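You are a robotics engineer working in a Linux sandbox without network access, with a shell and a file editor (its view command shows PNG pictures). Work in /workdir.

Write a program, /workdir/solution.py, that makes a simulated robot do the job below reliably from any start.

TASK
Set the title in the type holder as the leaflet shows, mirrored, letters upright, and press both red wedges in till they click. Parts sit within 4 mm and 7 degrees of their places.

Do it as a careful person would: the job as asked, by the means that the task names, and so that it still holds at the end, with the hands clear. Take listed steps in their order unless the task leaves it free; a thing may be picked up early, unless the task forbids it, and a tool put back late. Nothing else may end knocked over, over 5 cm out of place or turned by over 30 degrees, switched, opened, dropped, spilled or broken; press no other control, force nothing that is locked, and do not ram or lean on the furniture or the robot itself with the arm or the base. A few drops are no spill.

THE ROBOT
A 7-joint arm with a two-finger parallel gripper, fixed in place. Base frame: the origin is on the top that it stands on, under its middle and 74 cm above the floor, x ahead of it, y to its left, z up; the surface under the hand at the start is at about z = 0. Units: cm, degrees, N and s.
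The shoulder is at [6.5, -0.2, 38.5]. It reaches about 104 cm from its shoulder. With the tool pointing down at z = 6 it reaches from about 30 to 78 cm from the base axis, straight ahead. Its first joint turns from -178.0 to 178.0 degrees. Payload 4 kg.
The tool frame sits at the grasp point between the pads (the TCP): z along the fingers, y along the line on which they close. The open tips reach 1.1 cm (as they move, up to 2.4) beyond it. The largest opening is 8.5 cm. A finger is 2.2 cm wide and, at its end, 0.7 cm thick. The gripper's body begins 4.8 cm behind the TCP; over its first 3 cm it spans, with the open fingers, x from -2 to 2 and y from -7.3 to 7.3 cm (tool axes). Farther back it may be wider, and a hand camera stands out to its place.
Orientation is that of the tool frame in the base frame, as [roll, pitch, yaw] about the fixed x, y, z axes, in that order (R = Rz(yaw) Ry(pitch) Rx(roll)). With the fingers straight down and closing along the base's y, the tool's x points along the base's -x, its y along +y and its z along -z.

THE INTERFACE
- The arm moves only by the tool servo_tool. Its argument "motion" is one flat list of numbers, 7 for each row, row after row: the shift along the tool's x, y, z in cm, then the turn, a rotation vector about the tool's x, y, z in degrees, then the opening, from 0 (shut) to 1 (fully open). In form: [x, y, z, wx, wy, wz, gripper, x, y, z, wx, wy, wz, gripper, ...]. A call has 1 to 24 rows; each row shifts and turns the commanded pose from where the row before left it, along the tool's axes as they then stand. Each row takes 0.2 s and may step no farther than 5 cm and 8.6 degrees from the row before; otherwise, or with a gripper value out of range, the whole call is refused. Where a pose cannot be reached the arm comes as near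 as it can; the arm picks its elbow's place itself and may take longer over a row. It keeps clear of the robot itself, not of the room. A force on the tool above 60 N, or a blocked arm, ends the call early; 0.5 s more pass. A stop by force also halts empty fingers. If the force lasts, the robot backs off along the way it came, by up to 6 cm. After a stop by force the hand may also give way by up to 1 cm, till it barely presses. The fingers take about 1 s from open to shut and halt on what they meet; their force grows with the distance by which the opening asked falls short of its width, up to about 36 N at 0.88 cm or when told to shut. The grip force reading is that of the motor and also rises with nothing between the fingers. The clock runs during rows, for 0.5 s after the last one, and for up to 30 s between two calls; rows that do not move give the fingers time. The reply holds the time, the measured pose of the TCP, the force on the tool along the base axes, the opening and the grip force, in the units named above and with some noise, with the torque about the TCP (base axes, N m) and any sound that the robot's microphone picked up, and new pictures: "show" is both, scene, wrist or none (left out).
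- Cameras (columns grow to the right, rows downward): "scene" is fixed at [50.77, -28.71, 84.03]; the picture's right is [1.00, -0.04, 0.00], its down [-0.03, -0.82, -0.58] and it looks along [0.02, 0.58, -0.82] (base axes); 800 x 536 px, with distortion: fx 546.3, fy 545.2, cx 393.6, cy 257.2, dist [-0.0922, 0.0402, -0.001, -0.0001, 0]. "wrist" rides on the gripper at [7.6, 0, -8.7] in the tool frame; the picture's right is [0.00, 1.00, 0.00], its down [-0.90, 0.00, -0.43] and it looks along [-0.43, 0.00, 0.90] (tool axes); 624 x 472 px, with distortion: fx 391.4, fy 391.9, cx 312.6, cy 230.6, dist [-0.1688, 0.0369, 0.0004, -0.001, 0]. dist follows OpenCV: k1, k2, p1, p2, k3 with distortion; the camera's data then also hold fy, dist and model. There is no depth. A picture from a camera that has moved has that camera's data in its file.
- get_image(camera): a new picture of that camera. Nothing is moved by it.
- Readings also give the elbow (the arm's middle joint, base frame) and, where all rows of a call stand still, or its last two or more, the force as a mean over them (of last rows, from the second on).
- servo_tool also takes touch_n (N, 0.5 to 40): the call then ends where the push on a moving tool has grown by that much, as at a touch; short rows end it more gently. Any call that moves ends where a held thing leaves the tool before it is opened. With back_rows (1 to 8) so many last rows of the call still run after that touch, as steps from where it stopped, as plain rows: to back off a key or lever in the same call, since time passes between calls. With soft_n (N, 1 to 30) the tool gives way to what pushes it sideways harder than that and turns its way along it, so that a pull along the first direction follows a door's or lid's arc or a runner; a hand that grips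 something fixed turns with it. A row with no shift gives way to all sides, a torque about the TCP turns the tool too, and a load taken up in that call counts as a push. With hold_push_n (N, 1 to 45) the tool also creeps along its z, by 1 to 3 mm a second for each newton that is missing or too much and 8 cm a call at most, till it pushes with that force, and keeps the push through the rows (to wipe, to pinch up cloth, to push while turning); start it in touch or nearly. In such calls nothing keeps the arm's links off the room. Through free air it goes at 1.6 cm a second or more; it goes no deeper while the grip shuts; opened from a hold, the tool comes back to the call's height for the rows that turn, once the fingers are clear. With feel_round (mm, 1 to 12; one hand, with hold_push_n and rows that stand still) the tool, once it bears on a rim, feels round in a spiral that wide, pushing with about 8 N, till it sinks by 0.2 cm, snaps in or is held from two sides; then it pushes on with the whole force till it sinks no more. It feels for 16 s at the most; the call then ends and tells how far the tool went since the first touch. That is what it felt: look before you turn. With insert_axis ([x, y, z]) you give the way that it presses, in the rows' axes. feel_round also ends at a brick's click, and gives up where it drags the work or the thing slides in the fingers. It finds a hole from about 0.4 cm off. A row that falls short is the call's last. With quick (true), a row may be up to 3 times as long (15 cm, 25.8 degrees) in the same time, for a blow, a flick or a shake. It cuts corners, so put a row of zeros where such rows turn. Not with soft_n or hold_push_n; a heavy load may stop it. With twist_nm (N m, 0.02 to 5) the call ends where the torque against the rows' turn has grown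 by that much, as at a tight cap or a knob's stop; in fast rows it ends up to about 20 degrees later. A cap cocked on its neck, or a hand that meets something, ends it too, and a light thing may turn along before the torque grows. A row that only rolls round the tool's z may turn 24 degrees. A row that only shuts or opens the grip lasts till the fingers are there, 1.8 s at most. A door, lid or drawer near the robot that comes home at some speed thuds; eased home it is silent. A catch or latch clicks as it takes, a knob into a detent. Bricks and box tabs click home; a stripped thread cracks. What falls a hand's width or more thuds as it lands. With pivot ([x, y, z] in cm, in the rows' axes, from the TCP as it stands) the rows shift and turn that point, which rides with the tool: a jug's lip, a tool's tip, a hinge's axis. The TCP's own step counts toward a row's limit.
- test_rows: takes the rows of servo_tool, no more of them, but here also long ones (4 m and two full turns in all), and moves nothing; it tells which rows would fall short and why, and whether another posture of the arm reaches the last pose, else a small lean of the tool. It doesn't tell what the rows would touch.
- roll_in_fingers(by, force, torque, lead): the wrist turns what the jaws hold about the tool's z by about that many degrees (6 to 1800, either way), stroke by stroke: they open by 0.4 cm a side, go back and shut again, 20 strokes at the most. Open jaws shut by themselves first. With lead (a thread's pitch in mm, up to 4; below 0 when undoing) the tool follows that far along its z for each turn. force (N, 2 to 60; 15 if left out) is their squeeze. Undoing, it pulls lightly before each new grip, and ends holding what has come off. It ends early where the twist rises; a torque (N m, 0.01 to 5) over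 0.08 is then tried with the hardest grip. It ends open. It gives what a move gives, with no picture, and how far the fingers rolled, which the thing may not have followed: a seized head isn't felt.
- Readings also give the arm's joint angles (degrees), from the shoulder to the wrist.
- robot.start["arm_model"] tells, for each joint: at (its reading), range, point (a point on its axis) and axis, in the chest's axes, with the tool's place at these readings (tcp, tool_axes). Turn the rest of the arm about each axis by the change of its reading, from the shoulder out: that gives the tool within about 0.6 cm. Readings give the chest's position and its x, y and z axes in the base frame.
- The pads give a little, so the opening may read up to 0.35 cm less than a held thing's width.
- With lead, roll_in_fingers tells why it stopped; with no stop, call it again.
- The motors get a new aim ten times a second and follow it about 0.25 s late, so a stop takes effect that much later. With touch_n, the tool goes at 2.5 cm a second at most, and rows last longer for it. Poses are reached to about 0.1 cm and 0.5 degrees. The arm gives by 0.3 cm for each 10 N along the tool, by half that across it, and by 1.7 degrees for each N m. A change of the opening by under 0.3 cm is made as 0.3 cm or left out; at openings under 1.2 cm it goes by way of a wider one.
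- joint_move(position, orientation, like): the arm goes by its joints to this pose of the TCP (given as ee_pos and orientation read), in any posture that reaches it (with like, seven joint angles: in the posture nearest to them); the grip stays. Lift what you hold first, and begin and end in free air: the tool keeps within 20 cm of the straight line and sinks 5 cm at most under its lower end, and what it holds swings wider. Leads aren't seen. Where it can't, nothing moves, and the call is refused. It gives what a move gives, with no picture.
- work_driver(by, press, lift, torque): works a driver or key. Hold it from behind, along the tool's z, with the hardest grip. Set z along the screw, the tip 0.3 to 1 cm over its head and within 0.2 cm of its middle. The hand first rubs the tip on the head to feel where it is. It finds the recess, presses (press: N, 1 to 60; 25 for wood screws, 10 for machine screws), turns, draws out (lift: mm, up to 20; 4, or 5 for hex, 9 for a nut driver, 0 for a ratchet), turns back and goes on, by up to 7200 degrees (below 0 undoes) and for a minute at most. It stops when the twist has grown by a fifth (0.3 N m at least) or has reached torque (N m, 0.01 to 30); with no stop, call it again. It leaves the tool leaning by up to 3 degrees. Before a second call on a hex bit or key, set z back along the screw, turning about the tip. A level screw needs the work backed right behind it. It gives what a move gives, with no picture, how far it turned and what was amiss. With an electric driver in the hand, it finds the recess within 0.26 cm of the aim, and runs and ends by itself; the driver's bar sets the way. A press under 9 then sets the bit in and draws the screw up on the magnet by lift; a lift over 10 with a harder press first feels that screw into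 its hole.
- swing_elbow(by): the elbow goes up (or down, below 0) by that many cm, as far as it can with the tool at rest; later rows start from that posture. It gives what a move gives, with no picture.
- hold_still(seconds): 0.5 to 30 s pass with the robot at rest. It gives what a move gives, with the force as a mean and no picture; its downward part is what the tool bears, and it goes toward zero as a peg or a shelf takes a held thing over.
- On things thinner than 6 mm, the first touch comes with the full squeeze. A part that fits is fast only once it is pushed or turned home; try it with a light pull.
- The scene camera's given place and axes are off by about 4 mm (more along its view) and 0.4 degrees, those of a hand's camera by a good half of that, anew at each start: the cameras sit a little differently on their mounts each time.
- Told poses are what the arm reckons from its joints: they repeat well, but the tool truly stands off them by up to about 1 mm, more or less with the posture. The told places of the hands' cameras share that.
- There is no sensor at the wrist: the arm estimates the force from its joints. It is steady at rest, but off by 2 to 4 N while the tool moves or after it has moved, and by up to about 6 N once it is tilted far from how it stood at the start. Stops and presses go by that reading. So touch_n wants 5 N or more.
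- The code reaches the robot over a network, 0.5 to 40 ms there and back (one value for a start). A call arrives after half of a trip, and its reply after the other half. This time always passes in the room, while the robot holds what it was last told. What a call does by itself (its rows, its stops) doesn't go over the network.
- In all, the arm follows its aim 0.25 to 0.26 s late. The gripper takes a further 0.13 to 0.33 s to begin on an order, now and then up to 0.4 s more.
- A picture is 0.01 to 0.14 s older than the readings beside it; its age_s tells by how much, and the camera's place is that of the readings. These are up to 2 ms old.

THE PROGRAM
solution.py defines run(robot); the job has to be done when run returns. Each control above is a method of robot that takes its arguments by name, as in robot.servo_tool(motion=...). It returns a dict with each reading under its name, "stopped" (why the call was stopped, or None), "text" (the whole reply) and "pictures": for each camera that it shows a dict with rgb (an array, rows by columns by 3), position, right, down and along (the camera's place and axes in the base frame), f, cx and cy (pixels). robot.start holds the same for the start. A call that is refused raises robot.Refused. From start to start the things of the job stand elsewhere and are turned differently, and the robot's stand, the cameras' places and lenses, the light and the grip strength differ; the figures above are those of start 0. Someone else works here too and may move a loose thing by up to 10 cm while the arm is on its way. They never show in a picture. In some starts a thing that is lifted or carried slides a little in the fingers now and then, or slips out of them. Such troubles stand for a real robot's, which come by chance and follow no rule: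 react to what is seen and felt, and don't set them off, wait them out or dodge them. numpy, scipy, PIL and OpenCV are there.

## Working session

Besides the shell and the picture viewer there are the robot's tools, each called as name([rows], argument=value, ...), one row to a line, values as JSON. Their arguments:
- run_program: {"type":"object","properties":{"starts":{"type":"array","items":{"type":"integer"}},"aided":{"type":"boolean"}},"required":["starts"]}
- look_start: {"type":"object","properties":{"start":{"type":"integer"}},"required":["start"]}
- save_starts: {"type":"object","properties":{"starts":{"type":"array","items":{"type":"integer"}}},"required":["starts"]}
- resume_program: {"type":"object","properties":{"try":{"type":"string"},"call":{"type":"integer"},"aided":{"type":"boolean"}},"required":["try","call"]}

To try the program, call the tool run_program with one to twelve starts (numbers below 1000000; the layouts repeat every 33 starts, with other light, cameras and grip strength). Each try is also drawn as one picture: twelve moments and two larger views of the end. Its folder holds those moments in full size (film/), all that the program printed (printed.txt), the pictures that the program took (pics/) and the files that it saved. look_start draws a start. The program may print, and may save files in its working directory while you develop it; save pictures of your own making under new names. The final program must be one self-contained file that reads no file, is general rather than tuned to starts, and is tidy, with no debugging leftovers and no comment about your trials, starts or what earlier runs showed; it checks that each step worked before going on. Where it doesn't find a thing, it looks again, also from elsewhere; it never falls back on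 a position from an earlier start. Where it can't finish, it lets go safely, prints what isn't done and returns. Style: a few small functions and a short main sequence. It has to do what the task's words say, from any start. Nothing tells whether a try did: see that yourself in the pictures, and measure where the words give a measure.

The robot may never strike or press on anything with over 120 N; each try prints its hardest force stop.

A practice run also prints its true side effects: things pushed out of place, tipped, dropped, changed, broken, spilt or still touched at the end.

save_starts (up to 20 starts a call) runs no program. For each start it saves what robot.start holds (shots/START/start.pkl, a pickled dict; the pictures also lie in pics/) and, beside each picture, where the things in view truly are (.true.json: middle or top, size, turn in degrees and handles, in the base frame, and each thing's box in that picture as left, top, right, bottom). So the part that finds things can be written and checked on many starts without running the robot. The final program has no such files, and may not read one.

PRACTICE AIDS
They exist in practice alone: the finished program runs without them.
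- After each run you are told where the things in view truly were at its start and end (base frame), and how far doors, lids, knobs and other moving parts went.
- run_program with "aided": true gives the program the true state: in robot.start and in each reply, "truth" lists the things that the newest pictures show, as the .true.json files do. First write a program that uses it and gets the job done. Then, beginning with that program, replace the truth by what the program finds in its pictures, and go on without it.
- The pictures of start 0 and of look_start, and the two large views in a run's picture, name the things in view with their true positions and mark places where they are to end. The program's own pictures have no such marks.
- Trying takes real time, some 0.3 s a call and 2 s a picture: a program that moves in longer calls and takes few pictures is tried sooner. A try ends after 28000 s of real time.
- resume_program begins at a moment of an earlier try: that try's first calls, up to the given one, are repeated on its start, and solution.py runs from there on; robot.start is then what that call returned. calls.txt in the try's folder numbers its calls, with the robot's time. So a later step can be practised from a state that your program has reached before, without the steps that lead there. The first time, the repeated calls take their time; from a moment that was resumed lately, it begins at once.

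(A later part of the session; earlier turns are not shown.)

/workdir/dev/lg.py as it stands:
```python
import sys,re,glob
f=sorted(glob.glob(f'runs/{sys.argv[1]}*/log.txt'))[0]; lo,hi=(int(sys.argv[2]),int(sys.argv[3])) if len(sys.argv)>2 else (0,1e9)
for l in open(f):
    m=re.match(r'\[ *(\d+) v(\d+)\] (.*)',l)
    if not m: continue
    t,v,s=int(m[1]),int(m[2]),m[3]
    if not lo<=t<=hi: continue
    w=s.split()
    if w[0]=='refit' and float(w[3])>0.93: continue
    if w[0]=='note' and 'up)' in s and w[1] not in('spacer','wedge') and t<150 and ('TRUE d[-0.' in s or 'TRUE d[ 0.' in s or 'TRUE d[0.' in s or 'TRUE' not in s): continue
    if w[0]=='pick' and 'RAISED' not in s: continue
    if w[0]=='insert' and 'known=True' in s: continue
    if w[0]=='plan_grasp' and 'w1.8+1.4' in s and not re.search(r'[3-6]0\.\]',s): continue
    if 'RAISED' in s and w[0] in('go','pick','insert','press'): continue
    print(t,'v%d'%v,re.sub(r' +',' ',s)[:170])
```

```bash
cd /workdir && python dev/lg.py 022_start64 540 760 | cut -c1-240 | head -70; cat src/dev.py
```

```text
557 v61 nobox wedge -inf (21.85 -11.42 2.20 y81 up) TRUE d[-0.05 0.02 0. ] y-99 t0
557 v61 survey [ 22.51 -12.47] r8 lost: ['wedge', 'spacer', 'spacer', 'wedge'] 25s
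557 v61 survey RAISED that place is out of sight
575 v64 refit confirm M 0.80 d[ 0. -0.] -0.3 TRUE d[-0.05 -0.06 -0. ] y-118 t0 
575 v64 refit confirm I 0.84 d[0.07 0.01] -0.4 TRUE d[-0.08 0.02 -0. ] y62 t0 
575 v64 refit confirm N 0.85 d[ 0.02 -0.04] 0.1 TRUE d[-0.08 -0.01 -0. ] y62 t0 
575 v64 refit confirm U 0.88 d[ 0.02 -0.02] -0.5 TRUE d[-0.08 -0.01 -0. ] y-118 t0 
575 v64 refit confirm E 0.84 d[ 0.04 -0.01] 1.1 TRUE d[-0.04 -0.06 -0. ] y-118 t0 
575 v64 refit confirm S 0.80 d[ 0.03 -0. ] -0.5 TRUE d[-0.02 -0.02 -0. ] y-118 t0 
575 v64 nobox wedge 0.25 (37.29 6.71 3.30 y153 up[0.0, 1.0, 0.0]) TRUE d[-15.49 -18.11 -1.1 ] y-99 t0
575 v64 survey [33.05 6.64] r15 lost: ['wedge', 'spacer', 'spacer', 'wedge'] 27s
590 v67 nobox wedge 0.24 (38.33 39.29 0.90 y82 up[0.0, 1.0, 0.0]) TRUE d[-16.53 -50.69 1.3 ] y-99 t0
590 v67 survey [36.53 26.33] r15 lost: ['wedge', 'spacer', 'spacer', 'wedge'] 21s
605 v70 nobox wedge 0.32 (57.42 -1.02 0.90 y-180 up[0.0, 1.0, 0.0]) TRUE d[-35.62 -10.38 1.3 ] y-99 t0
605 v70 survey [52.74 3.16] r15 lost: ['wedge', 'spacer', 'spacer', 'wedge'] 23s
605 v70 can_follow NO [[9.0, 14.0, 36.0, 139.0, -15.0], [9.0, 14.0, 36.0, 159.0, -15.0], [1.0, 15.0, 22.0, 159.0, -15.0]] from [ 42. 12. 22. 139. -15.] J[11.2, 24.8, -24.5, 120.0
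605 v70 can_follow NO [[11.0, 13.0, 36.0, 139.0, -15.0], [11.0, 13.0, 36.0, 159.0, -15.0], [1.0, 15.0, 22.0, 159.0, -15.0]] from [ 42. 12. 22. 139. -15.] J[11.2, 24.8, -24.5, 120
605 v70 can_follow NO [[17.0, 14.0, 36.0, 139.0, -15.0], [17.0, 14.0, 36.0, 159.0, -15.0], [1.0, 15.0, 22.0, 159.0, -15.0]] from [ 42. 12. 22. 139. -15.] J[11.2, 24.8, -24.5, 120
605 v70 can_follow NO [[42.0, 12.0, 36.0, 139.0, -15.0], [1.0, 15.0, 36.0, 159.0, -15.0], [1.0, 15.0, 22.0, 159.0, -15.0]] from [ 42. 12. 22. 139. -15.] J[11.2, 24.8, -24.5, 120.
605 v70 can_follow NO [[19.0, 13.0, 36.0, 139.0, -15.0], [19.0, 13.0, 36.0, 159.0, -15.0], [1.0, 15.0, 22.0, 159.0, -15.0]] from [ 42. 12. 22. 139. -15.] J[11.2, 24.8, -24.5, 120
605 v70 can_follow NO [[1.0, 15.0, 36.0, 139.0, -15.0], [1.0, 15.0, 36.0, 159.0, -15.0], [1.0, 15.0, 22.0, 159.0, -15.0]] from [ 42. 12. 22. 139. -15.] J[11.2, 24.8, -24.5, 120.0
608 v70 PRINT wedge: it found no way there; nothing moved
627 v73 nobox wedge -inf (21.87 -11.41 2.20 y-99 up) TRUE d[-0.07 0.01 -0. ] y-99 t0
627 v73 survey [ 22.51 -12.47] r8 lost: ['wedge', 'spacer', 'spacer', 'wedge'] 26s
627 v73 survey RAISED that place is out of sight
642 v76 refit confirm M 0.83 d[ 0.01 -0. ] 0.1 TRUE d[-0.03 -0.05 -0. ] y-118 t0 
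642 v76 refit confirm I 0.89 d[0. 0.] 0.3 TRUE d[-0.07 0.03 -0. ] y62 t0 
642 v76 refit confirm N 0.87 d[ 0. -0.] -0.1 TRUE d[-0.06 -0. -0. ] y62 t0 
642 v76 refit confirm E 0.86 d[0.01 0. ] -0.4 TRUE d[-0.02 -0.05 -0. ] y-118 t0 
642 v76 refit confirm S 0.82 d[0.01 0. ] 0.4 TRUE d[-0.01 -0.01 -0. ] y-118 t0 
642 v76 nobox wedge 0.25 (37.27 6.68 3.30 y153 up[-0.0, 1.0, 0.0]) TRUE d[-15.47 -18.08 -1.1 ] y-99 t0
642 v76 survey [33.09 6.66] r15 lost: ['wedge', 'spacer', 'spacer', 'wedge'] 24s
659 v79 nobox wedge 0.25 (38.32 39.31 0.90 y82 up[0.0, 1.0, 0.0]) TRUE d[-16.52 -50.71 1.3 ] y-99 t0
659 v79 survey [36.57 26.36] r15 lost: ['wedge', 'spacer', 'spacer', 'wedge'] 22s
674 v82 nobox wedge 0.35 (57.50 14.32 0.70 y90 up[-1.0, 0.0, 0.0]) TRUE d[-35.7 -25.72 1.5 ] y-99 t0
674 v82 survey [52.78 3.18] r15 lost: ['wedge', 'spacer', 'spacer', 'wedge'] 21s
674 v82 can_follow NO [[1.0, 15.0, 36.0, 124.0, -15.0], [1.0, 15.0, 36.0, 159.0, -15.0], [1.0, 15.0, 22.0, 159.0, -15.0]] from [ 45. 15. 22. 124. -15.] J[21.0, 29.0, -14.4, 109.5
674 v82 can_follow NO [[9.0, 15.0, 36.0, 124.0, -15.0], [9.0, 15.0, 36.0, 159.0, -15.0], [1.0, 15.0, 22.0, 159.0, -15.0]] from [ 45. 15. 22. 124. -15.] J[21.0, 29.0, -14.4, 109.5
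674 v82 can_follow NO [[11.0, 13.0, 36.0, 124.0, -15.0], [11.0, 13.0, 36.0, 159.0, -15.0], [1.0, 15.0, 22.0, 159.0, -15.0]] from [ 45. 15. 22. 124. -15.] J[21.0, 29.0, -14.4, 109
674 v82 can_follow NO [[45.0, 15.0, 36.0, 124.0, -15.0], [1.0, 15.0, 36.0, 159.0, -15.0], [1.0, 15.0, 22.0, 159.0, -15.0]] from [ 45. 15. 22. 124. -15.] J[21.0, 29.0, -14.4, 109.
674 v82 can_follow NO [[18.0, 15.0, 36.0, 124.0, -15.0], [18.0, 15.0, 36.0, 159.0, -15.0], [1.0, 15.0, 22.0, 159.0, -15.0]] from [ 45. 15. 22. 124. -15.] J[21.0, 29.0, -14.4, 109
674 v82 can_follow NO [[20.0, 13.0, 36.0, 124.0, -15.0], [20.0, 13.0, 36.0, 159.0, -15.0], [1.0, 15.0, 22.0, 159.0, -15.0]] from [ 45. 15. 22. 124. -15.] J[21.0, 29.0, -14.4, 109
677 v82 PRINT wedge: it found no way there; nothing moved
696 v85 nobox wedge -inf (21.84 -11.42 2.20 y-99 up) TRUE d[-0.04 0.02 0. ] y-99 t0
696 v85 survey [ 22.51 -12.47] r8 lost: ['wedge', 'spacer', 'spacer', 'wedge'] 28s
696 v85 survey RAISED that place is out of sight
711 v88 refit confirm M 0.84 d[-0.01 -0. ] 0.0 TRUE d[-0.05 -0.07 -0. ] y-118 t0 
711 v88 refit confirm I 0.90 d[-0.01 -0.01] 0.5 TRUE d[-0.08 0.01 -0. ] y62 t0 
711 v88 refit confirm N 0.87 d[-0.01 -0. ] 0.2 TRUE d[-0.08 -0.03 -0. ] y62 t0 
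711 v88 refit confirm E 0.86 d[-0.01 -0. ] 0.0 TRUE d[-0.04 -0.07 -0. ] y-118 t0 
711 v88 refit confirm S 0.83 d[-0.01 -0.01] -0.5 TRUE d[-0.03 -0.03 -0. ] y-118 t0 
711 v88 nobox wedge 0.26 (37.30 6.72 3.30 y152 up[0.0, 1.0, 0.0]) TRUE d[-15.5 -18.12 -1.1 ] y-99 t0
711 v88 survey [33.08 6.65] r15 lost: ['wedge', 'spacer', 'spacer', 'wedge'] 22s
729 v91 nobox wedge 0.23 (46.12 30.22 0.90 y171 up[0.0, 1.0, 0.0]) TRUE d[-24.32 -41.62 1.3 ] y-99 t0
729 v91 survey [36.56 26.35] r15 lost: ['wedge', 'spacer', 'spacer', 'wedge'] 25s
744 v94 nobox wedge 0.32 (57.51 14.35 0.70 y89 up[-1.0, 0.0, 0.0]) TRUE d[-35.71 -25.75 1.5 ] y-99 t0
744 v94 survey [52.77 3.17] r15 lost: ['wedge', 'spacer', 'spacer', 'wedge'] 21s
744 v94 can_follow NO [[1.0, 15.0, 36.0, 124.0, -15.0], [1.0, 15.0, 36.0, 159.0, -15.0], [1.0, 15.0, 22.0, 159.0, -15.0]] from [ 45. 15. 22. 124. -15.] J[32.6, 27.8, 1.6, 110.6, 
744 v94 can_follow NO [[9.0, 15.0, 36.0, 124.0, -15.0], [9.0, 15.0, 36.0, 159.0, -15.0], [1.0, 15.0, 22.0, 159.0, -15.0]] from [ 45. 15. 22. 124. -15.] J[32.6, 27.8, 1.6, 110.6, 
744 v94 can_follow NO [[11.0, 13.0, 36.0, 124.0, -15.0], [11.0, 13.0, 36.0, 159.0, -15.0], [1.0, 15.0, 22.0, 159.0, -15.0]] from [ 45. 15. 22. 124. -15.] J[32.6, 27.8, 1.6, 110.6
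744 v94 can_follow NO [[45.0, 15.0, 36.0, 124.0, -15.0], [1.0, 15.0, 36.0, 159.0, -15.0], [1.0, 15.0, 22.0, 159.0, -15.0]] from [ 45. 15. 22. 124. -15.] J[32.6, 27.8, 1.6, 110.6,
744 v94 can_follow NO [[20.0, 13.0, 36.0, 124.0, -15.0], [20.0, 13.0, 36.0, 159.0, -15.0], [1.0, 15.0, 22.0, 159.0, -15.0]] from [ 45. 15. 22. 124. -15.] J[32.6, 27.8, 1.6, 110.6
744 v94 can_follow NO [[18.0, 15.0, 36.0, 124.0, -15.0], [18.0, 15.0, 36.0, 159.0, -15.0], [1.0, 15.0, 22.0, 159.0, -15.0]] from [ 45. 15. 22. 124. -15.] J[32.6, 27.8, 1.6, 110.6
747 v94 PRINT wedge: it found no way there; nothing moved


# ======== development wrapper (not part of the final program) ========
import pickle as _pk, time as _time, traceback as _tb, builtins as _b
np.set_printoptions(suppress=True, linewidth=200, precision=2)
_L = open('log.txt', 'w'); _S = dict(n=0, bench=None, truth={}, t0=_time.time())
def _log(*a):
    b = _S['bench']
    _b.print('[%4.0f v%d]' % (b.arm.reply['clock'] if b else 0, _S['n']), *a, file=_L, flush=True)
def print(*a):
    _log('PRINT', *a); _S['f'] = _S.get('f', 0) + 1
    if 'Not done' in a[0]: _b.print(*a)
def _ps(p):
    if p is None: return 'None'
    return '(%.2f %.2f %.2f y%.0f up%s)' % (*p[:3, 3], bearing(p[:, 0]), np.round(p[2, :3], 2).tolist() if p[2, 2] < .999 else '')
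_N = {'2': 'two', '0': 'zero', '6': 'six'}
def _true(name, p):
    key = {'spacer': 'spacer block', 'wedge': 'locking wedge'}.get(name) or (' %s type' % _N.get(name, name.lower()))
    L = [t for t in _S['bench'].arm.reply.get('truth') or _S.get('last', []) if key in t['name']]
    if not L or p is None: return ''
    t = min(L, key=lambda t: np.linalg.norm(t['centre'] - p[:3, 3]))
    return 'TRUE d%s y%.0f t%d' % (np.array(t['centre']) - p[:3, 3], t['yaw'], t['tilt'])
def _wrap(owner, name, after):
    f = getattr(owner, name) if owner else globals()[name]
    def g(*a, **k):
        t0 = _time.time()
        try: r = f(*a, **k)
        except Trouble as e:
            _log(name, 'RAISED', str(e)[:70]); raise
        try: m = after(r, *a, **k)
        except _Abort: raise
        except Exception as e: m = 'LOGError %r' % e
        if m is not None: _log(name, m, '%.0fs' % (_time.time() - t0) if _time.time() - t0 > 3 else '')
        return r
    setattr(owner, name, g) if owner else globals().__setitem__(name, g)
def _look(v, arm):
    _S['n'] += 1; v.n = _S['n']; _S['last'] = arm.reply.get('truth') or []
    b = _S['bench']; pic = dict(v.picture); pic['rgb'] = cv2.imencode('.png', pic['rgb'])[1]
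    _pk.dump(dict(pic=pic, mount=arm.mount, white=arm.white, tool=arm.pose(), width=arm.reply['grip_width'], held=arm.held, truth=arm.reply.get('truth'),
                  holder=b.holder, leaflet=b.leaflet, trays=b.trays, pieces=[(p.name, p.pose, p.known, p.headed) for p in b.pieces]), open('v%03d.pkl' % v.n, 'wb'))
_wrap(Arm, 'look', _look)
_wrap(Bench, '__init__', lambda r, b, robot: _S.update(bench=b))
_wrap(None, 'find_holder', lambda r, *a: '%.2f %s' % (r[0], _ps(r[1])))
_wrap(None, 'find_leaflet', lambda r, *a: '%.2f %s' % (r[0], _ps(r[1])))
_wrap(None, 'calibrate', lambda r, *a: '%.2f %s %s' % (r[0], r[1][:3, 3], _ps(r[2])))
_wrap(Bench, 'get_bearings', lambda r, b: 'red %s' % [np.round(s[:2, 3]).tolist() for s in b.red_spots])
_wrap(Bench, 'note', lambda r, b, v, p, pose: '%s %s headed=%s fit %.2f %s' % (p.name, _ps(p.pose), p.headed, match(v, p.shape, p.pose[None], .7)[0], _true(p.name, p.pose)))
_wrap(Bench, 'survey', lambda r, b, c, rad, w=(): '%s r%d lost: %s' % (c[:2, 3], rad, [p.name for p in b.pieces if not p.known]))
def _refit(r, views, piece, pose, play=.15):
    import sys
    who = sys._getframe(2).f_code.co_name
    if who == 'find_upright' or (len(views) > 1 and r[0] > .9 and apart(r[1], pose) < .15): return
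    return '%s %s %.2f d%s %.1f %s' % (who, piece.name, r[0], (inverse(pose) @ r[1])[:2, 3], bearing((inverse(pose) @ r[1])[:, 0]), _true(piece.name, r[1]))
_wrap(None, 'refit', _refit)
_ch = Bench.check_holder
def _check(b, views):
    h = b.holder; _ch(b, views); d = inverse(h) @ b.holder; sc = match(views, HOLDER, b.holder[None], .7, 0)[0]
    if sc < .5 or np.abs(d[:2, 3]).max() > .07: _log('holder', '%.2f' % sc, d[:2, 3], '%.2f' % bearing(d[:, 0]))
Bench.check_holder = _check
_mf = Bench.misfit
_fb = Bench.find_box
def _find_box(b, views, piece, centre, radius):
    import sys
    def tr(fr, ev, arg):
        if ev == 'return' and fr.f_code is _fb.__code__: _S['fb'] = (fr.f_locals.get('score'), fr.f_locals.get('pose'))
    sys.setprofile(tr)
    try: _fb(b, views, piece, centre, radius)
    finally: sys.setprofile(None)
    if not piece.known: _log('nobox', piece.name, '%.2f' % _S['fb'][0], _ps(_S['fb'][1]), _true(piece.name, _S['fb'][1]))
Bench.find_box = _find_box
class _Abort(Exception): pass
_LIMIT = 1500
def _watch(r, arm, *a, **k):
    if arm.reply['clock'] > _LIMIT or _S.get('f', 0) > 14: raise _Abort()
_wrap(Arm, 'go', _watch)
_wrap(Arm, 'unwind', lambda r, arm, a: (_S.update(u=_S.get('u', 0) + 1), round(a))[1])
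_wrap(Arm, 'send', lambda r, arm, *a, **k: _S.update(e=min(_S.get('e', 99), arm.reply['elbow'][2])))
_wrap(None, 'plan_grasp', lambda r, b, p, *a, **k: '%s ' % p.name + ('None' if r is None else 'w%.1f+%.1f held%s %s -> %s' % (r.widths[0], r.opening - r.widths[0], r.held[:3, 3], stance_of(p.pose @ r.hand).round(), stance_of(r.goal @ inverse(r.held)).round())))
_wrap(None, 'pick', lambda r, b, p, *g: '%s w%.2f J%s' % (p.name, b.arm.reply['grip_width'], np.round(b.arm.reply['joint angles']).astype(int)))
_wrap(None, 'put_down', lambda r, b, p, g: '%s %s' % (p.name, _ps(p.pose)))
_wrap(None, 'insert', lambda r, b, p, pl: '%s known=%s off%s J%s' % (p.name, p.known, (inverse(b.holder @ pl) @ p.pose)[:3, 3], np.round(b.arm.reply['joint angles']).astype(int)))
_wrap(None, 'press', lambda r, *a: 'ok')
_wrap(Arm, 'go', lambda r, arm, *s, **k: 'touch %.2f above F%s' % (arm.stance[2] - s[-1][2], arm.reply['wrist_force']) if r else None)
_wrap(Arm, 'can_follow', lambda r, arm, s: None if r else 'NO %s from %s J%s' % (np.round(s).tolist(), arm.stance.round(), arm.reply['joint angles']))
_wrap(Arm, 'send', lambda r, arm, *a, **k: 'heard %s F%s' % (arm.reply['heard'], arm.reply['wrist_force']) if arm.reply.get('heard') else None)
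_run = run
def run(robot):
    try: _run(robot)
    except Exception: _log(_tb.format_exc()); _b.print(_tb.format_exc()[-200:])
    _log('END real %.0fs' % (_time.time() - _S['t0']), _S['bench'].arm.reply['text'].split('hardest')[1:], 'unwinds', _S.get('u'), 'lowest elbow', _S.get('e'))
```

```bash
cd /workdir && cat src/p3.py src/p4.py
```

```text
# ---------------------------------------------------------------- the arm

def tool(stances):
    """Tool poses of stances: x, y, z, the bearing of the camera's side, and a lean that raises the camera."""
    x, y, z, yaw, lean = np.moveaxis(np.asarray(stances, float), -1, 0)
    return frame(x, y, z, rz=yaw) @ frame(rx=180) @ frame(ry=lean)


def stance_of(pose, twist=0):
    """The stance of a tool pose, with the wrist wound by about this twist."""
    ahead = bearing(pose[:3, 3] - SHOULDER) + twist
    lean = np.degrees(np.arctan2(pose[2, 0], -pose[2, 2]))
    return np.array([*pose[:3, 3], ahead + wrap(bearing(pose[:, 1]) + 90 - ahead), lean])


def forearm_of(poses):
    """The wrist's place and the way from the elbow to it at these tool poses, with the elbow up."""
    wrist = poses[..., :3, 3] - HAND * poses[..., :3, 2]
    x, y, z = np.moveaxis(wrist - SHOULDER, -1, 0)
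    span, swing = np.sqrt(x * x + y * y + z * z), np.arctan2(y, x)
    bend = np.arccos(np.clip((span ** 2 + FOREARM ** 2 - UPPER_ARM ** 2) / (2 * span * FOREARM), -1, 1))
    slope = np.arctan2(z, np.hypot(x, y)) - bend
    return wrist, np.stack([np.cos(slope) * np.cos(swing), np.cos(slope) * np.sin(swing), np.sin(slope)], -1)


def strain(stances):
    """How awkward each stance is for the arm; infinite out of reach."""
    poses = tool(stances)
    wrist, forearm = forearm_of(poses)
    span = np.linalg.norm(wrist - SHOULDER, axis=-1)
    flex = np.degrees(np.arccos(np.clip((forearm * poses[..., :3, 2]).sum(-1), -1, 1)))
    twist = np.abs(np.asarray(stances)[..., 3] - bearing((wrist - SHOULDER).T))
    folded_back = (poses[..., 2, 2] > forearm[..., 2] - 0.05) * ramp(-flex, -45, -25)
    cost = ramp(np.abs(span - 50), 19, 23) + ramp(flex, 85, 110) + 2 * ramp(twist, 120, 190) ** 2 + folded_back
    return np.where((span > 25.5) & (span < 72.7) & (flex < 110) & (twist < 195), cost, np.inf)


def finger_blocks(opening):
    """(low corner, high corner) of the blocks that make up both fingers, in the tool's axes."""
    tip, inner = np.interp(opening, (3, 5.5, 8.5), (FINGERTIP, 2.05, 1.1)), opening / 2
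    blocks = [(1.1, inner, inner + 0.7, tip - 0.9, tip), (1.1, inner, inner + 1.3, tip - 4, tip - 0.9),
              (1.9, inner - 0.3, min(inner + 4.2, 7.3), tip - 7.5, tip - 4.2)]
    return [((-x, side * near, back), (x, side * far, front)) for x, near, far, back, front in blocks for side in (-1, 1)]


@cache
def hand_points(*openings):
    """Points all over the fingers at these openings, the gripper's body, the wrist and the camera."""
    blocks = [block for opening in openings for block in finger_blocks(opening)]
    fingers = [grid(np.linspace(a[0], b[0], 7), (a[1], b[1]), np.linspace(a[2], b[2], 3)) for a, b in blocks]
    body = grid((-4.2, 0, 4.2), (-4.2, 0, 4.2), (-9, -14, -19, -24, -29, -34))
    cameras = grid((-8, 6, 8.5, 10.5), (-2.2, 2.2), (-8, -12.5)), grid([8.5], (-4.6, 0, 4.6), (-15, -21))
    return np.vstack([*fingers, body, *cameras])


def in_between(stances, pace):
    """The stances, one for each row, along straight legs through these."""
    rows = []
    for a, b in zip(stances, stances[1:]):
        count = int(max(np.linalg.norm((b - a)[:3]) / pace, np.linalg.norm((b - a)[3:]) / 7.5)) + 1
        rows += list(np.linspace(a, b, count + 1)[1:])
    return np.array(rows)


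class Arm:
    """Moves the tool from stance to stance, works the fingers and takes the hand camera's pictures."""

    def __init__(self, robot):
        self.robot, self.reply = robot, robot.start
        self.opening, self.held, self.clicked = 8.5, None, False
        self.mount, self.white = np.eye(4), None  # how the hand's camera sits, and its colour cast
        self.stance = stance_of(self.pose(), self.reply["joint angles"][6])

    def pose(self):
        pose = frame(*self.reply["ee_pos"])
        pose[:3, :3] = Rotation.from_euler("xyz", self.reply["orientation"], degrees=True).as_matrix()
        return pose

    def twist(self):
        return self.stance[3] - bearing(self.stance[:3] - SHOULDER)

    def raised(self, stance):
        """This stance, at least so high that the fingers and what they hold clear the pieces."""
        height = TRAVEL if self.held is None else TRAVEL + max(self.held[2, 3] - FINGERTIP, 0)
        return np.r_[stance[:2], max(stance[2], height), stance[3:]]

    def handiest(self, poses):
        """Of these tool poses, the stance that is easiest to take up from here."""
        return min(map(stance_of, poses), key=lambda stance: abs(stance[3] - self.stance[3]) / 200 + strain(stance))

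    def rows(self, stances):
        poses = np.concatenate([self.pose()[None], tool(stances)])
        steps = inverse(poses[:-1]) @ poses[1:]
        turns = Rotation.from_matrix(steps[:, :3, :3]).as_rotvec(degrees=True)
        return np.c_[steps[:, :3, 3], turns, np.full(len(steps), self.opening / 8.5)]

    def straight(self, count, step=0):
        """Rows that each go this far along the fingers."""
        return np.tile([0, 0, step, 0, 0, 0, self.opening / 8.5], (count, 1))

    def send(self, rows, **options):
        """Runs the rows and tells why they were stopped, if they were."""
        self.reply = self.robot.servo_tool(motion=np.ravel(rows).tolist(), **{"show": "none", **options})
        self.stance = stance_of(self.pose(), self.twist())
        self.clicked |= "snap" in str(self.reply.get("heard"))
        if self.held is not None and self.reply["grip_width"] < 0.4:
            raise Trouble("it slipped out of the fingers")
        return self.reply["stopped"]

    def go(self, *stances, pace=4.0, touch=None):
        """Moves through the stances; with touch (N) it stops at a contact, and tells whether there was one."""
        path = in_between([self.stance, *stances], pace)
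        rows = np.vstack([self.rows(path), self.straight(1)])
        for first in range(0, len(rows), 24):
            self.stance = path[min(first + 12, len(path) - 1)]
            stopped = self.send(rows[first:first + 24], **({"touch_n": touch} if touch else {}))
            if touch and stopped and "as was asked" in stopped:
                return True
            if stopped:
                raise Trouble(stopped)
        if np.linalg.norm((self.stance - stances[-1]) / (1, 1, 1, 4, 4)) > 1:
            raise Trouble("the arm fell short of its aim")
        return False

    def can_follow(self, stances):
        path = in_between([self.stance, *stances], 4)
        path = path[np.unique(np.linspace(0, len(path) - 1, 24).astype(int))]
        return not self.robot.test_rows(motion=self.rows(path).ravel().tolist()).get("would fall short")

    def rise(self):
        if self.raised(self.stance)[2] > self.stance[2] + 0.3:
            self.go(self.raised(self.stance), pace=2)

    def grip(self, opening):
        """Sets the fingers and returns the width that they reach."""
        self.opening = opening
        self.send(self.straight(1))
        self.send(self.straight(2))
        return self.reply["grip_width"]

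    def lift_elbow(self):
        """Brings the elbow back up where it has swung out to the side."""
        wrist, forearm = forearm_of(self.pose())
        for _ in range(2):
            sag = (wrist - FOREARM * forearm)[2] - self.reply["elbow"][2]
            if sag > 5:
                with suppress(self.robot.Refused):
                    self.reply = self.robot.swing_elbow(by=float(min(2 * sag, 30)))

    def unwind(self, ahead):
        """Goes high up at this bearing, into the arm's plain posture."""
        for ease in (0, 20, 20):
            x, y, z, yaw, lean = self.stance
            with suppress(Trouble):
                self.go(np.array([x, y, max(HIGH, z), yaw - ease * np.sign(self.reply["joint angles"][6]), lean]))
            if self.stance[2] > HIGH - 8:
                break
            self.lift_elbow()
        else:
            raise Trouble("the arm cannot rise from where it is")
        pose = tool([*(SHOULDER + frame(rz=ahead)[:3, 0] * 48)[:2], HIGH, ahead, 0])
        self.reply = self.robot.joint_move(
            position=pose[:3, 3].tolist(), like=[ahead, 26, 0, 84, 0, 70, 0],
            orientation=Rotation.from_matrix(pose[:3, :3]).as_euler("xyz", degrees=True).tolist())
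        self.stance = stance_of(self.pose())

    def look(self):
        self.send(self.straight(1), show="wrist")
        view = View(self.reply["pictures"]["wrist"], self.mount, self.white)
        for low, high in finger_blocks(self.reply["grip_width"]):
            view.cover(apply(self.pose(), grid(*zip(low, high))))
        return view


# ---------------------------------------------------------------- the bench

class Bench:
    """What is known of the things on the table, and moving about among them."""

    def __init__(self, robot):
        self.arm = Arm(robot)
        self.holder, self.leaflet, self.trays, self.red_spots = None, None, [], []
        self.pieces = [Piece(name) for name in [*LINES[0][1], *LINES[1][1], *SPARES]]
        self.busy = self.pieces[0]  # the piece that is being dealt with

    def ground(self):
        """The holder and the trays, as boxes."""
        rest = 8.5 - SLOT_END
        edges = [-6, *sorted(y + side * SLOT_HALF_WIDTH for y, _ in LINES for side in (-1, 1)), 6]
        boxes = [(self.holder @ frame(z=-HOLDER_TOP / 2), (17, 12, 2 * SLOT_FLOOR))]
        boxes += [(self.holder @ frame(y=(a + b) / 2), (17, b - a, HOLDER_TOP)) for a, b in zip(edges[::2], edges[1::2])]
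        boxes += [(self.holder @ frame(x=side * (8.5 - rest / 2)), (rest, 12, HOLDER_TOP)) for side in (-1, 1)]
        for pose, (x, y) in self.trays:
            boxes.append((pose, (x, y, 2 * TRAY_FLOOR)))
            boxes += [(pose @ frame(x=side * (x + 0.7) / 2), (0.7, y + 1.4, 2 * TRAY_RIM)) for side in (-1, 1)]
            boxes += [(pose @ frame(y=side * (y + 0.7) / 2), (x + 1.4, 0.7, 2 * TRAY_RIM)) for side in (-1, 1)]
        return boxes

    def support(self, places):
        """Height of what a piece would rest on at these places."""
        heights = np.zeros(len(places))
        for pose, size in self.ground():
            over = (np.abs(apply(inverse(pose), np.c_[places, heights])[:, :2]) < np.divide(size[:2], 2)).all(1)
            heights[over] = np.maximum(heights[over], pose[2, 3] + size[2] / 2)
        return heights

    def tall_things(self):
        """The leaflet with its prop, and the robot's stand, with room to spare."""
        return [(self.leaflet @ frame(z=-9), (45, 33, 21)), (frame(2.4, 5), (24, 38, 24))]

    def headroom(self, stances, opening=8.5):
        """How far the hand and the forearm, bent or in line with it, keep from the tall things."""
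        poses, tall = tool(stances), self.tall_things()
        wrist, forearm = forearm_of(poses)
        bones = np.array([wrist - length * way for way in (forearm, poses[:, :3, 2]) for length in (5, 10, 15, 20)])
        return np.minimum(distance(apply(poses, hand_points(opening)), tall).min(1), distance(bones, tall).min(0) - 5)

    def obstacles(self, piece):
        others = [(other.pose, other.size) for other in self.pieces if other is not piece and other.known]
        return self.ground() + self.tall_things() + others

    def others(self, piece):
        """Poses of the other pieces whose places are known."""
        return np.reshape([other.pose for other in self.pieces if other is not piece and other.known], (-1, 4, 4))

    def table(self, along, back):
        """Places on the table, so far along the row of trays and so far towards the leaflet from the holder."""
        row = frame(*self.holder[:2, 3], rz=bearing(self.leaflet[:, 0]))
        return frame(*apply(row, grid(along, back, [0])).T)

    def free_spot(self, piece=None):
        """A bare place in easy reach, before or beside the trays and the holder."""
        places = self.table(np.arange(-42, 43, 2), np.arange(-26, 1, 2))
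        room = distance(places[:, :3, 3], self.obstacles(piece) + [(spot, (3, 3, 3)) for spot in self.red_spots])
        stretch = np.maximum(np.abs(apart(places, frame(*SHOULDER)) - 49) - 5, 0)
        return places[np.argmin(stretch - np.minimum(room, 10) + 0.1 * apart(places, self.holder))]

    def on_holder(self, piece):
        return piece.known and self.support(piece.pose[None, :2, 3])[0] > 1 and apart(piece.pose, self.holder) < 10

    def routes(self, goal, piece):
        """Ways to a stance that keep clear of tall things; a held piece goes over as little as it can."""
        start = self.arm.stance
        corners = np.array([start[:2], goal[:2], self.free_spot(piece)[:2, 3]])
        shares = [(a, b, 5 - a - b) for a in range(6) for b in range(6 - a)]
        routes = [[goal]] + [[np.r_[via, z, start[3:]], np.r_[via, z, goal[3:]], goal]
                             for via in np.dot(shares, corners) / 5 for z in (min(start[2], goal[2]), HIGH)]
        routes.append([np.r_[start[:2], HIGH, start[3:]], np.r_[goal[:2], HIGH, goal[3:]], goal])
        costs = []
        for route in routes:
            path = in_between([start, *route], 2)
            cost, room = 1 + np.minimum(strain(path), 20), self.headroom(path)
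            if piece:
                cost += 6 * (apart(tool(path)[:, None], self.others(piece)) < 3.5).sum(1)
                cost += 2 * (self.support(path[:, :2]) > 1)
            costs.append(cost[1:].sum() if room.min() >= min(0, room[0], room[-1]) else np.inf)
        return [routes[index] for index in np.argsort(costs)[:6] if np.isfinite(costs[index])]

    def travel(self, goal, piece=None):
        """Goes to a stance above the pieces, if need be by way of the arm's plain posture."""
        wrist_flipped = abs(self.arm.reply["joint angles"][4]) > 110
        for unwound in (wrist_flipped and not piece, True):
            if unwound:
                self.arm.unwind(bearing(goal[:3] - SHOULDER))
            for route in self.routes(goal, piece):
                if self.arm.can_follow(route):
                    self.arm.go(*route, pace=2.5 if piece else 4.5)
                    return self.arm.lift_elbow()
        raise Trouble("there is no way to that place")

    def look_round(self, centre, away, count, lean=0):
        """Views of a place from this many sides, with the camera this far away and at about this lean."""
        ahead = bearing(centre[:3, 3] - SHOULDER)
        stances = grid(*centre[:2, 3, None], [1.5], ahead + np.arange(-135, 136, 15), np.arange(-15, 61, 15))
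        stances[:, :3] = apply(tool(stances), -(EYE + away * GAZE)[None])[:, 0]
        stances[:, 2] = np.maximum(stances[:, 2], TRAVEL)
        stances = stances[(self.headroom(stances) > 0) & (strain(stances) < 1.2)]
        if not len(stances):
            raise Trouble("that place is out of sight")
        eyes, cost = apply(tool(stances), EYE[None])[:, 0], 4 * strain(stances) + 0.2 * np.abs(stances[:, 4] - lean)
        chosen = [np.argmin(cost + 0.1 * np.abs(stances[:, 3] - ahead))]
        while len(chosen) < count:
            chosen.append(np.argmax(np.linalg.norm(eyes[:, None] - eyes[chosen], axis=2).min(1) - cost))
        self.arm.rise()
        if self.arm.held is None:
            self.arm.opening = 8.5
        views = []
        for stance in sorted(stances[np.unique(chosen)], key=itemgetter(3), reverse=bool(self.arm.twist() > 0)):
            self.travel(stance)
            views.append(self.arm.look())
        return views

    def find_upright(self, views, pieces, centre, radius):
        """Finds the types among these pieces that stand round the centre, by their faces."""
        found = []
        levels = np.unique(np.round(self.support(spots(centre, radius, 0.5)), 1))
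        for piece in {piece.name: piece for piece in pieces if piece.name in FACES}.values():
            seeds = np.concatenate([face_seeds(view, piece.name, frame(*centre[:2, 3], level + 1.4), radius)
                                    for view, level in product(views, levels)])
            seeds = seeds[np.abs(seeds[:, 2, 3] - 1.4 - self.support(seeds[:, :2, 3])) < 0.1]
            scores = likeness(views, piece.name, seeds)[0] if len(seeds) else np.zeros(1)
            while scores.max() > 0.5 and len(found) < 60:
                seed = seeds[scores.argmax()]
                scores[apart(seeds, seed) < 1] = 0
                found.append((*refit(views, piece, seed), piece.name))
        for score, pose, name in sorted(found, key=best, reverse=True):
            twins = [piece for piece in pieces if piece.name == name and not piece.known]
            if score > 0.82 and twins and (apart(self.others(None), pose) > 0.9).all():
                self.note(views, min(twins, key=lambda twin: 0 if twin.pose is None else apart(twin.pose, pose)), pose)

    def misfit(self, piece, pose):
        """A penalty for a pose at which the piece would float, or cut into something."""
        points = piece.shape.ends[:, 0]
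        room = clearance(apply(pose, np.vstack([points, points / 2])), self.obstacles(piece)).min()
        return np.clip(room - 0.2, 0, 0.2) if room > -0.3 else np.inf

    def find_box(self, views, piece, centre, radius):
        """Finds a piece round the centre by its outline, however it lies."""
        shape, blur, places = piece.shape, 0.15 * views[0].scale(centre), spots(centre, radius, 0.4)
        points = np.c_[places, self.support(places) + 0.8]
        points = points[clearance(points, [(other.pose, other.size + 0.8) for other in self.pieces if other.known]) > 0]
        tint, detail = (np.mean([view.read(name, view.pixels(points), spread * blur) for view in views], 0)
                        for name, spread in ((shape.tint, 1.5), ("detail", 5)))
        points = points[np.argsort(-(tint + 0.2) * detail)[:800]]
        seeds = [turned(points[:, :2], points[:, 2] - 0.8 + piece.height(stand) / 2, np.arange(0, 180, 15), stand)
                 for stand in STANDS[[0, 1, 3]]]
        fits = search(views, shape, np.concatenate(seeds), 0.4, blur, 8)
        for _, pose in fits[:2]:  # the same box on its other sides
            floor = pose[2, 3] - piece.height(pose) / 2
            for turn in [*STANDS[[1, 3]], *(STANDS[[0, 1, 3]] @ frame(rz=90))]:
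                seed = pose @ turn
                seed[2, 3] = floor + piece.height(seed) / 2
                fits += search(views, shape, seed[None], 0.6, blur, 1)
        fits.sort(key=best, reverse=True)
        for _, pose in fits[:4]:
            for spread, fine in ((0.3, blur), (0.08, 0.7)):
                pose = adjust(lambda poses: match(views, shape, poses, fine), pose,
                              spread * np.array([1, 1, 1, 60, 60, 60]), rounds=14, tries=200)
            fits.append((match(views, shape, pose[None], 0.7)[0] - 0.1, pose))
        score, pose = max(((score - self.misfit(piece, pose), pose) for score, pose in fits), key=best)
        if score > 0.4 + 0.25 * shape.vivid:
            self.note(views, piece, pose)

    def note(self, views, piece, pose):
        expected = frame(rz=bearing(self.leaflet[:, 0])) if piece.pose is None else piece.pose
        piece.pose, piece.headed = way_round(views, piece, pose, expected)
        piece.known = True
        piece.trail.append(piece.pose)

    def confirm(self, views, piece, play=0.15):
        """Checks that a piece still lies where it is thought to, and measures it afresh."""
        score, pose = refit(views, piece, piece.pose, play)
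        piece.known = bool(score > 0.7)
        if piece.known:
            piece.pose = pose
        return piece.known

    def survey(self, centre, radius, wanted=()):
        """Looks round a place, checks the pieces that should be there and looks for the wanted ones."""
        views = self.look_round(centre, 2.4 * radius, 3, -15 if radius < 9 else 0)
        for pose, size in find_trays(views, centre, 30):
            self.trays = [(pose, size) if apart(pose, old[0]) < 11 and size.prod() > 300 else old for old in self.trays]
        if apart(centre, self.holder) < 9:
            self.check_holder(views)
        near = [piece for piece in self.pieces if piece.known and apart(piece.pose, centre) < radius - 1]
        missing = [piece for piece in near if not piece.locked and not self.confirm(views, piece)]
        self.find_upright(views, [piece for piece in self.pieces if not piece.known], centre, radius)
        for piece in [*wanted, *missing]:
            if not piece.known:
                self.find_box(views, piece, centre, radius)

    def locate(self, piece):
        """Looks for a piece where it was last, then all over the table."""
        places = [(pose, radius) for pose in piece.trail[:-3:-1] for radius in (8, 14)]
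        if piece.name == "wedge":
            places += [(spot, 8) for spot in self.red_spots if (apart(self.others(piece), spot) > 2.5).all()]
        sweep = sorted(self.table(range(-40, 41, 20), (-18, 2)), key=lambda spot: apart(spot, [self.holder, *piece.trail][-1]))
        for centre, radius in 2 * (places + [(spot, 15) for spot in sweep]):
            with suppress(Trouble):
                self.survey(centre, radius, [piece])
            if piece.known:
                return
        raise GiveUp(f"the {piece.name} is nowhere to be seen")

    def check_holder(self, views):
        """Measures the holder afresh; where it has been moved, looks for it again."""
        for _ in range(3):
            pose = self.holder
            for blur, spread in ((2, 0.1), (0, 0.03)):
                pose = adjust(lambda poses: match(views, HOLDER, poses, blur, 0) - apart(poses, self.holder) ** 2,
                              pose, spread * np.array([1, 1, 0, 0, 0, 6]), rounds=8)
            if match(views, HOLDER, pose[None], 0.7, 0)[0] > 0.33:
                return self.move_holder(pose)
            score, pose = find_holder(self.look_round(self.holder, 34, 2, 15), self.holder, 12)
            if score > 0.7:
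                self.move_holder(pose)
            views = self.look_round(self.holder, 22, 3)
        raise Trouble("the holder is nowhere to be seen")

    def move_holder(self, pose):
        for piece in filter(self.on_holder, self.pieces):
            piece.pose = pose @ inverse(self.holder) @ piece.pose
        self.holder = pose

    def overviews(self):
        """The fixed camera's view, again with the arm elsewhere, then the hand camera's from high above."""
        arm, views = self.arm, []
        yield [View(arm.robot.start["pictures"]["scene"])]
        for ahead in (65, 35, 5, -25):
            arm.unwind(ahead)
            arm.go(arm.stance + [0, 0, 12, 0, 25])
            views.append(arm.look())
            yield [View(arm.robot.get_image(camera="scene")["pictures"]["scene"])]
        yield views

    def get_bearings(self):
        """Finds the trays, the holder, the leaflet and anything red, and calibrates the hand's camera."""
        for views in self.overviews():
            self.trays = find_trays(views, frame(*SHOULDER), 95)[:2]
            if len(self.trays) == 2:
                score, self.holder = find_holder(views, (self.trays[0][0] + self.trays[1][0]) / 2, 18)
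                sheet, self.leaflet = find_leaflet(views, self.holder)
                if score > 0.7 and sheet > 0.6:
                    break
        else:
            raise GiveUp("the holder, the trays and the leaflet were not all found")
        self.red_spots = find_red_spots(views, self.holder)
        self.arm.unwind(bearing(self.holder[:3, 3] - SHOULDER))
        for _ in range(3):
            self.holder = find_holder(self.look_round(self.holder, 34, 1, 15), self.holder, 12)[1]
            views = self.look_round(self.holder, 30, 2, 15) + self.look_round(self.holder, 20, 4)
            score, mount, holder = calibrate(views, self.holder)
            if score > 0.4:
                self.holder, self.arm.mount, self.arm.white = holder, mount, views[0].white
                return
        raise Trouble("the holder could not be measured")

    def take_stock(self):
        """Looks into both trays for all the pieces."""
        for pose, _ in list(self.trays):
            self.survey(pose, 13, [piece for piece in self.pieces if piece.name not in FACES])
```

```bash
cd /workdir && python dev/lg.py 022_start64 0 560 | grep -v "refit confirm\|can_follow" | cut -c1-200 | (head -36; echo ...; tail -14); ls runs/022_start64 | head -20; cat runs/022_start64/printed.txt | head
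```

```text
0 v0 find_holder 0.98 (32.01 9.53 1.20 y-117 up) 
0 v0 find_leaflet 0.72 (36.46 -21.60 13.20 y170 up[0.0, 0.87, 0.5]) 
11 v0 unwind 20 13s
13 v1 find_holder 1.16 (33.40 8.59 1.20 y-118 up) 
38 v7 calibrate 0.74 [ 0.05 -0.04 -0.18] (33.42 8.59 1.20 y-118 up) 
38 v7 get_bearings red [[23.0, -12.0], [22.0, -24.0]] 58s
56 v10 nobox wedge 0.27 (44.89 25.81 2.30 y172 up[0.0, 1.0, 0.0]) TRUE d[-23.09 -37.21 -0.1 ] y-99 t0
56 v10 nobox spacer 0.35 (32.49 17.09 3.30 y-117 up[0.0, 1.0, 0.0]) TRUE d[ 1.51 -30.49 -1.5 ] y-96 t0
56 v10 nobox spacer 0.35 (32.50 17.09 3.30 y-117 up[-0.0, 1.0, 0.0]) TRUE d[ 1.5 -30.49 -1.5 ] y-96 t0
56 v10 nobox wedge 0.24 (45.45 29.92 0.70 y171 up[1.0, 0.0, 0.0]) TRUE d[-23.65 -41.32 1.5 ] y-99 t0
56 v10 survey [34.87 30.26] r13 lost: ['wedge', 'spacer', '2', '0', '2', '6', 'spacer', 'wedge', '5'] 141s
101 v13 nobox wedge -inf (21.84 -11.37 2.20 y81 up) TRUE d[-0.04 -0.03 -0. ] y-99 t0
101 v13 nobox spacer -inf (34.07 -13.35 1.75 y84 up) TRUE d[-0.07 -0.05 0.05] y-96 t0
101 v13 nobox spacer -inf (34.07 -13.35 1.75 y84 up) TRUE d[-0.07 -0.05 0.05] y-96 t0
101 v13 nobox wedge -inf (21.84 -11.37 2.20 y81 up) TRUE d[-0.04 -0.03 -0. ] y-99 t0
101 v13 survey [ 28.28 -12.65] r13 lost: ['wedge', 'spacer', 'spacer', 'wedge'] 92s
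162 v17 INJECTED I 0 [ 40. 17.5 9.8 -94.5 -0.2]
164 v17 send RAISED it slipped out of the fingers
164 v17 send RAISED it slipped out of the fingers
164 v17 PRINT I: it slipped out of the fingers
176 v20 note I (36.46 22.37 1.90 y82 up) headed=True fit 0.81 TRUE d[-0.06 0.03 -0. ] y-97 t0 
176 v20 survey [40.09 18.25] r8 lost: ['wedge', 'spacer', 'spacer', 'wedge'] 21s
236 v24 INJECTED N 6 [ 46.8 10.6 9.8 -87.6 0.1]
237 v24 send RAISED it slipped out of the fingers
237 v24 send RAISED it slipped out of the fingers
237 v24 PRINT N: it slipped out of the fingers
248 v27 note N (42.46 9.30 0.90 y-113 up[-0.0, 1.0, -0.0]) headed=False fit 1.48 TRUE d[-0.06 0. 0. ] y68 t90 
248 v27 survey [46.78 9.96] r8 lost: ['wedge', 'spacer', 'spacer', 'wedge'] 20s
271 v28 go touch 0.69 above F[0.2, 2.1, 0.6] 7s
275 v28 put_down N (51.04 5.49 2.79 y-173 up[-0.0, 1.0, 0.0]) 18s
286 v31 note N (50.27 5.12 0.90 y179 up[0.0, 1.0, 0.0]) headed=True fit 1.51 TRUE d[ 0.03 -0.02 -0. ] y-1 t90 
286 v31 survey [51.04 5.49] r8 lost: ['wedge', 'spacer', 'spacer', 'wedge'] 19s
286 v31 plan_grasp N w1.8+1.4 held[-0.5 0. 2.58] [ 50. 7. 3. 89. -30.] -> [ 51. 7. 3. -83. 60.] 
318 v32 put_down N (51.13 5.44 1.42 y7 up) 39s
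334 v35 note N (51.13 5.48 1.40 y8 up) headed=True fit 1.10 TRUE d[-0.03 0.02 -0. ] y-173 t0 
334 v35 survey [51.13 5.44] r8 lost: ['wedge', 'spacer', 'spacer', 'wedge'] 23s
...
calls.txt
film
film.png
log.txt
pics
printed.txt
solution.py
v001.pkl
v002.pkl
v003.pkl
v004.pkl
v005.pkl
v006.pkl
v007.pkl
v008.pkl
v009.pkl
v010.pkl
v011.pkl
v012.pkl
v013.pkl
olution.py", line 1296, in _watch
    if arm.reply['clock'] > _LIMIT or _S.get('f', 0) > 14: raise _Abort()
                                                           ^^^^^^^^^^^^^^
<run_path>._Abort
```

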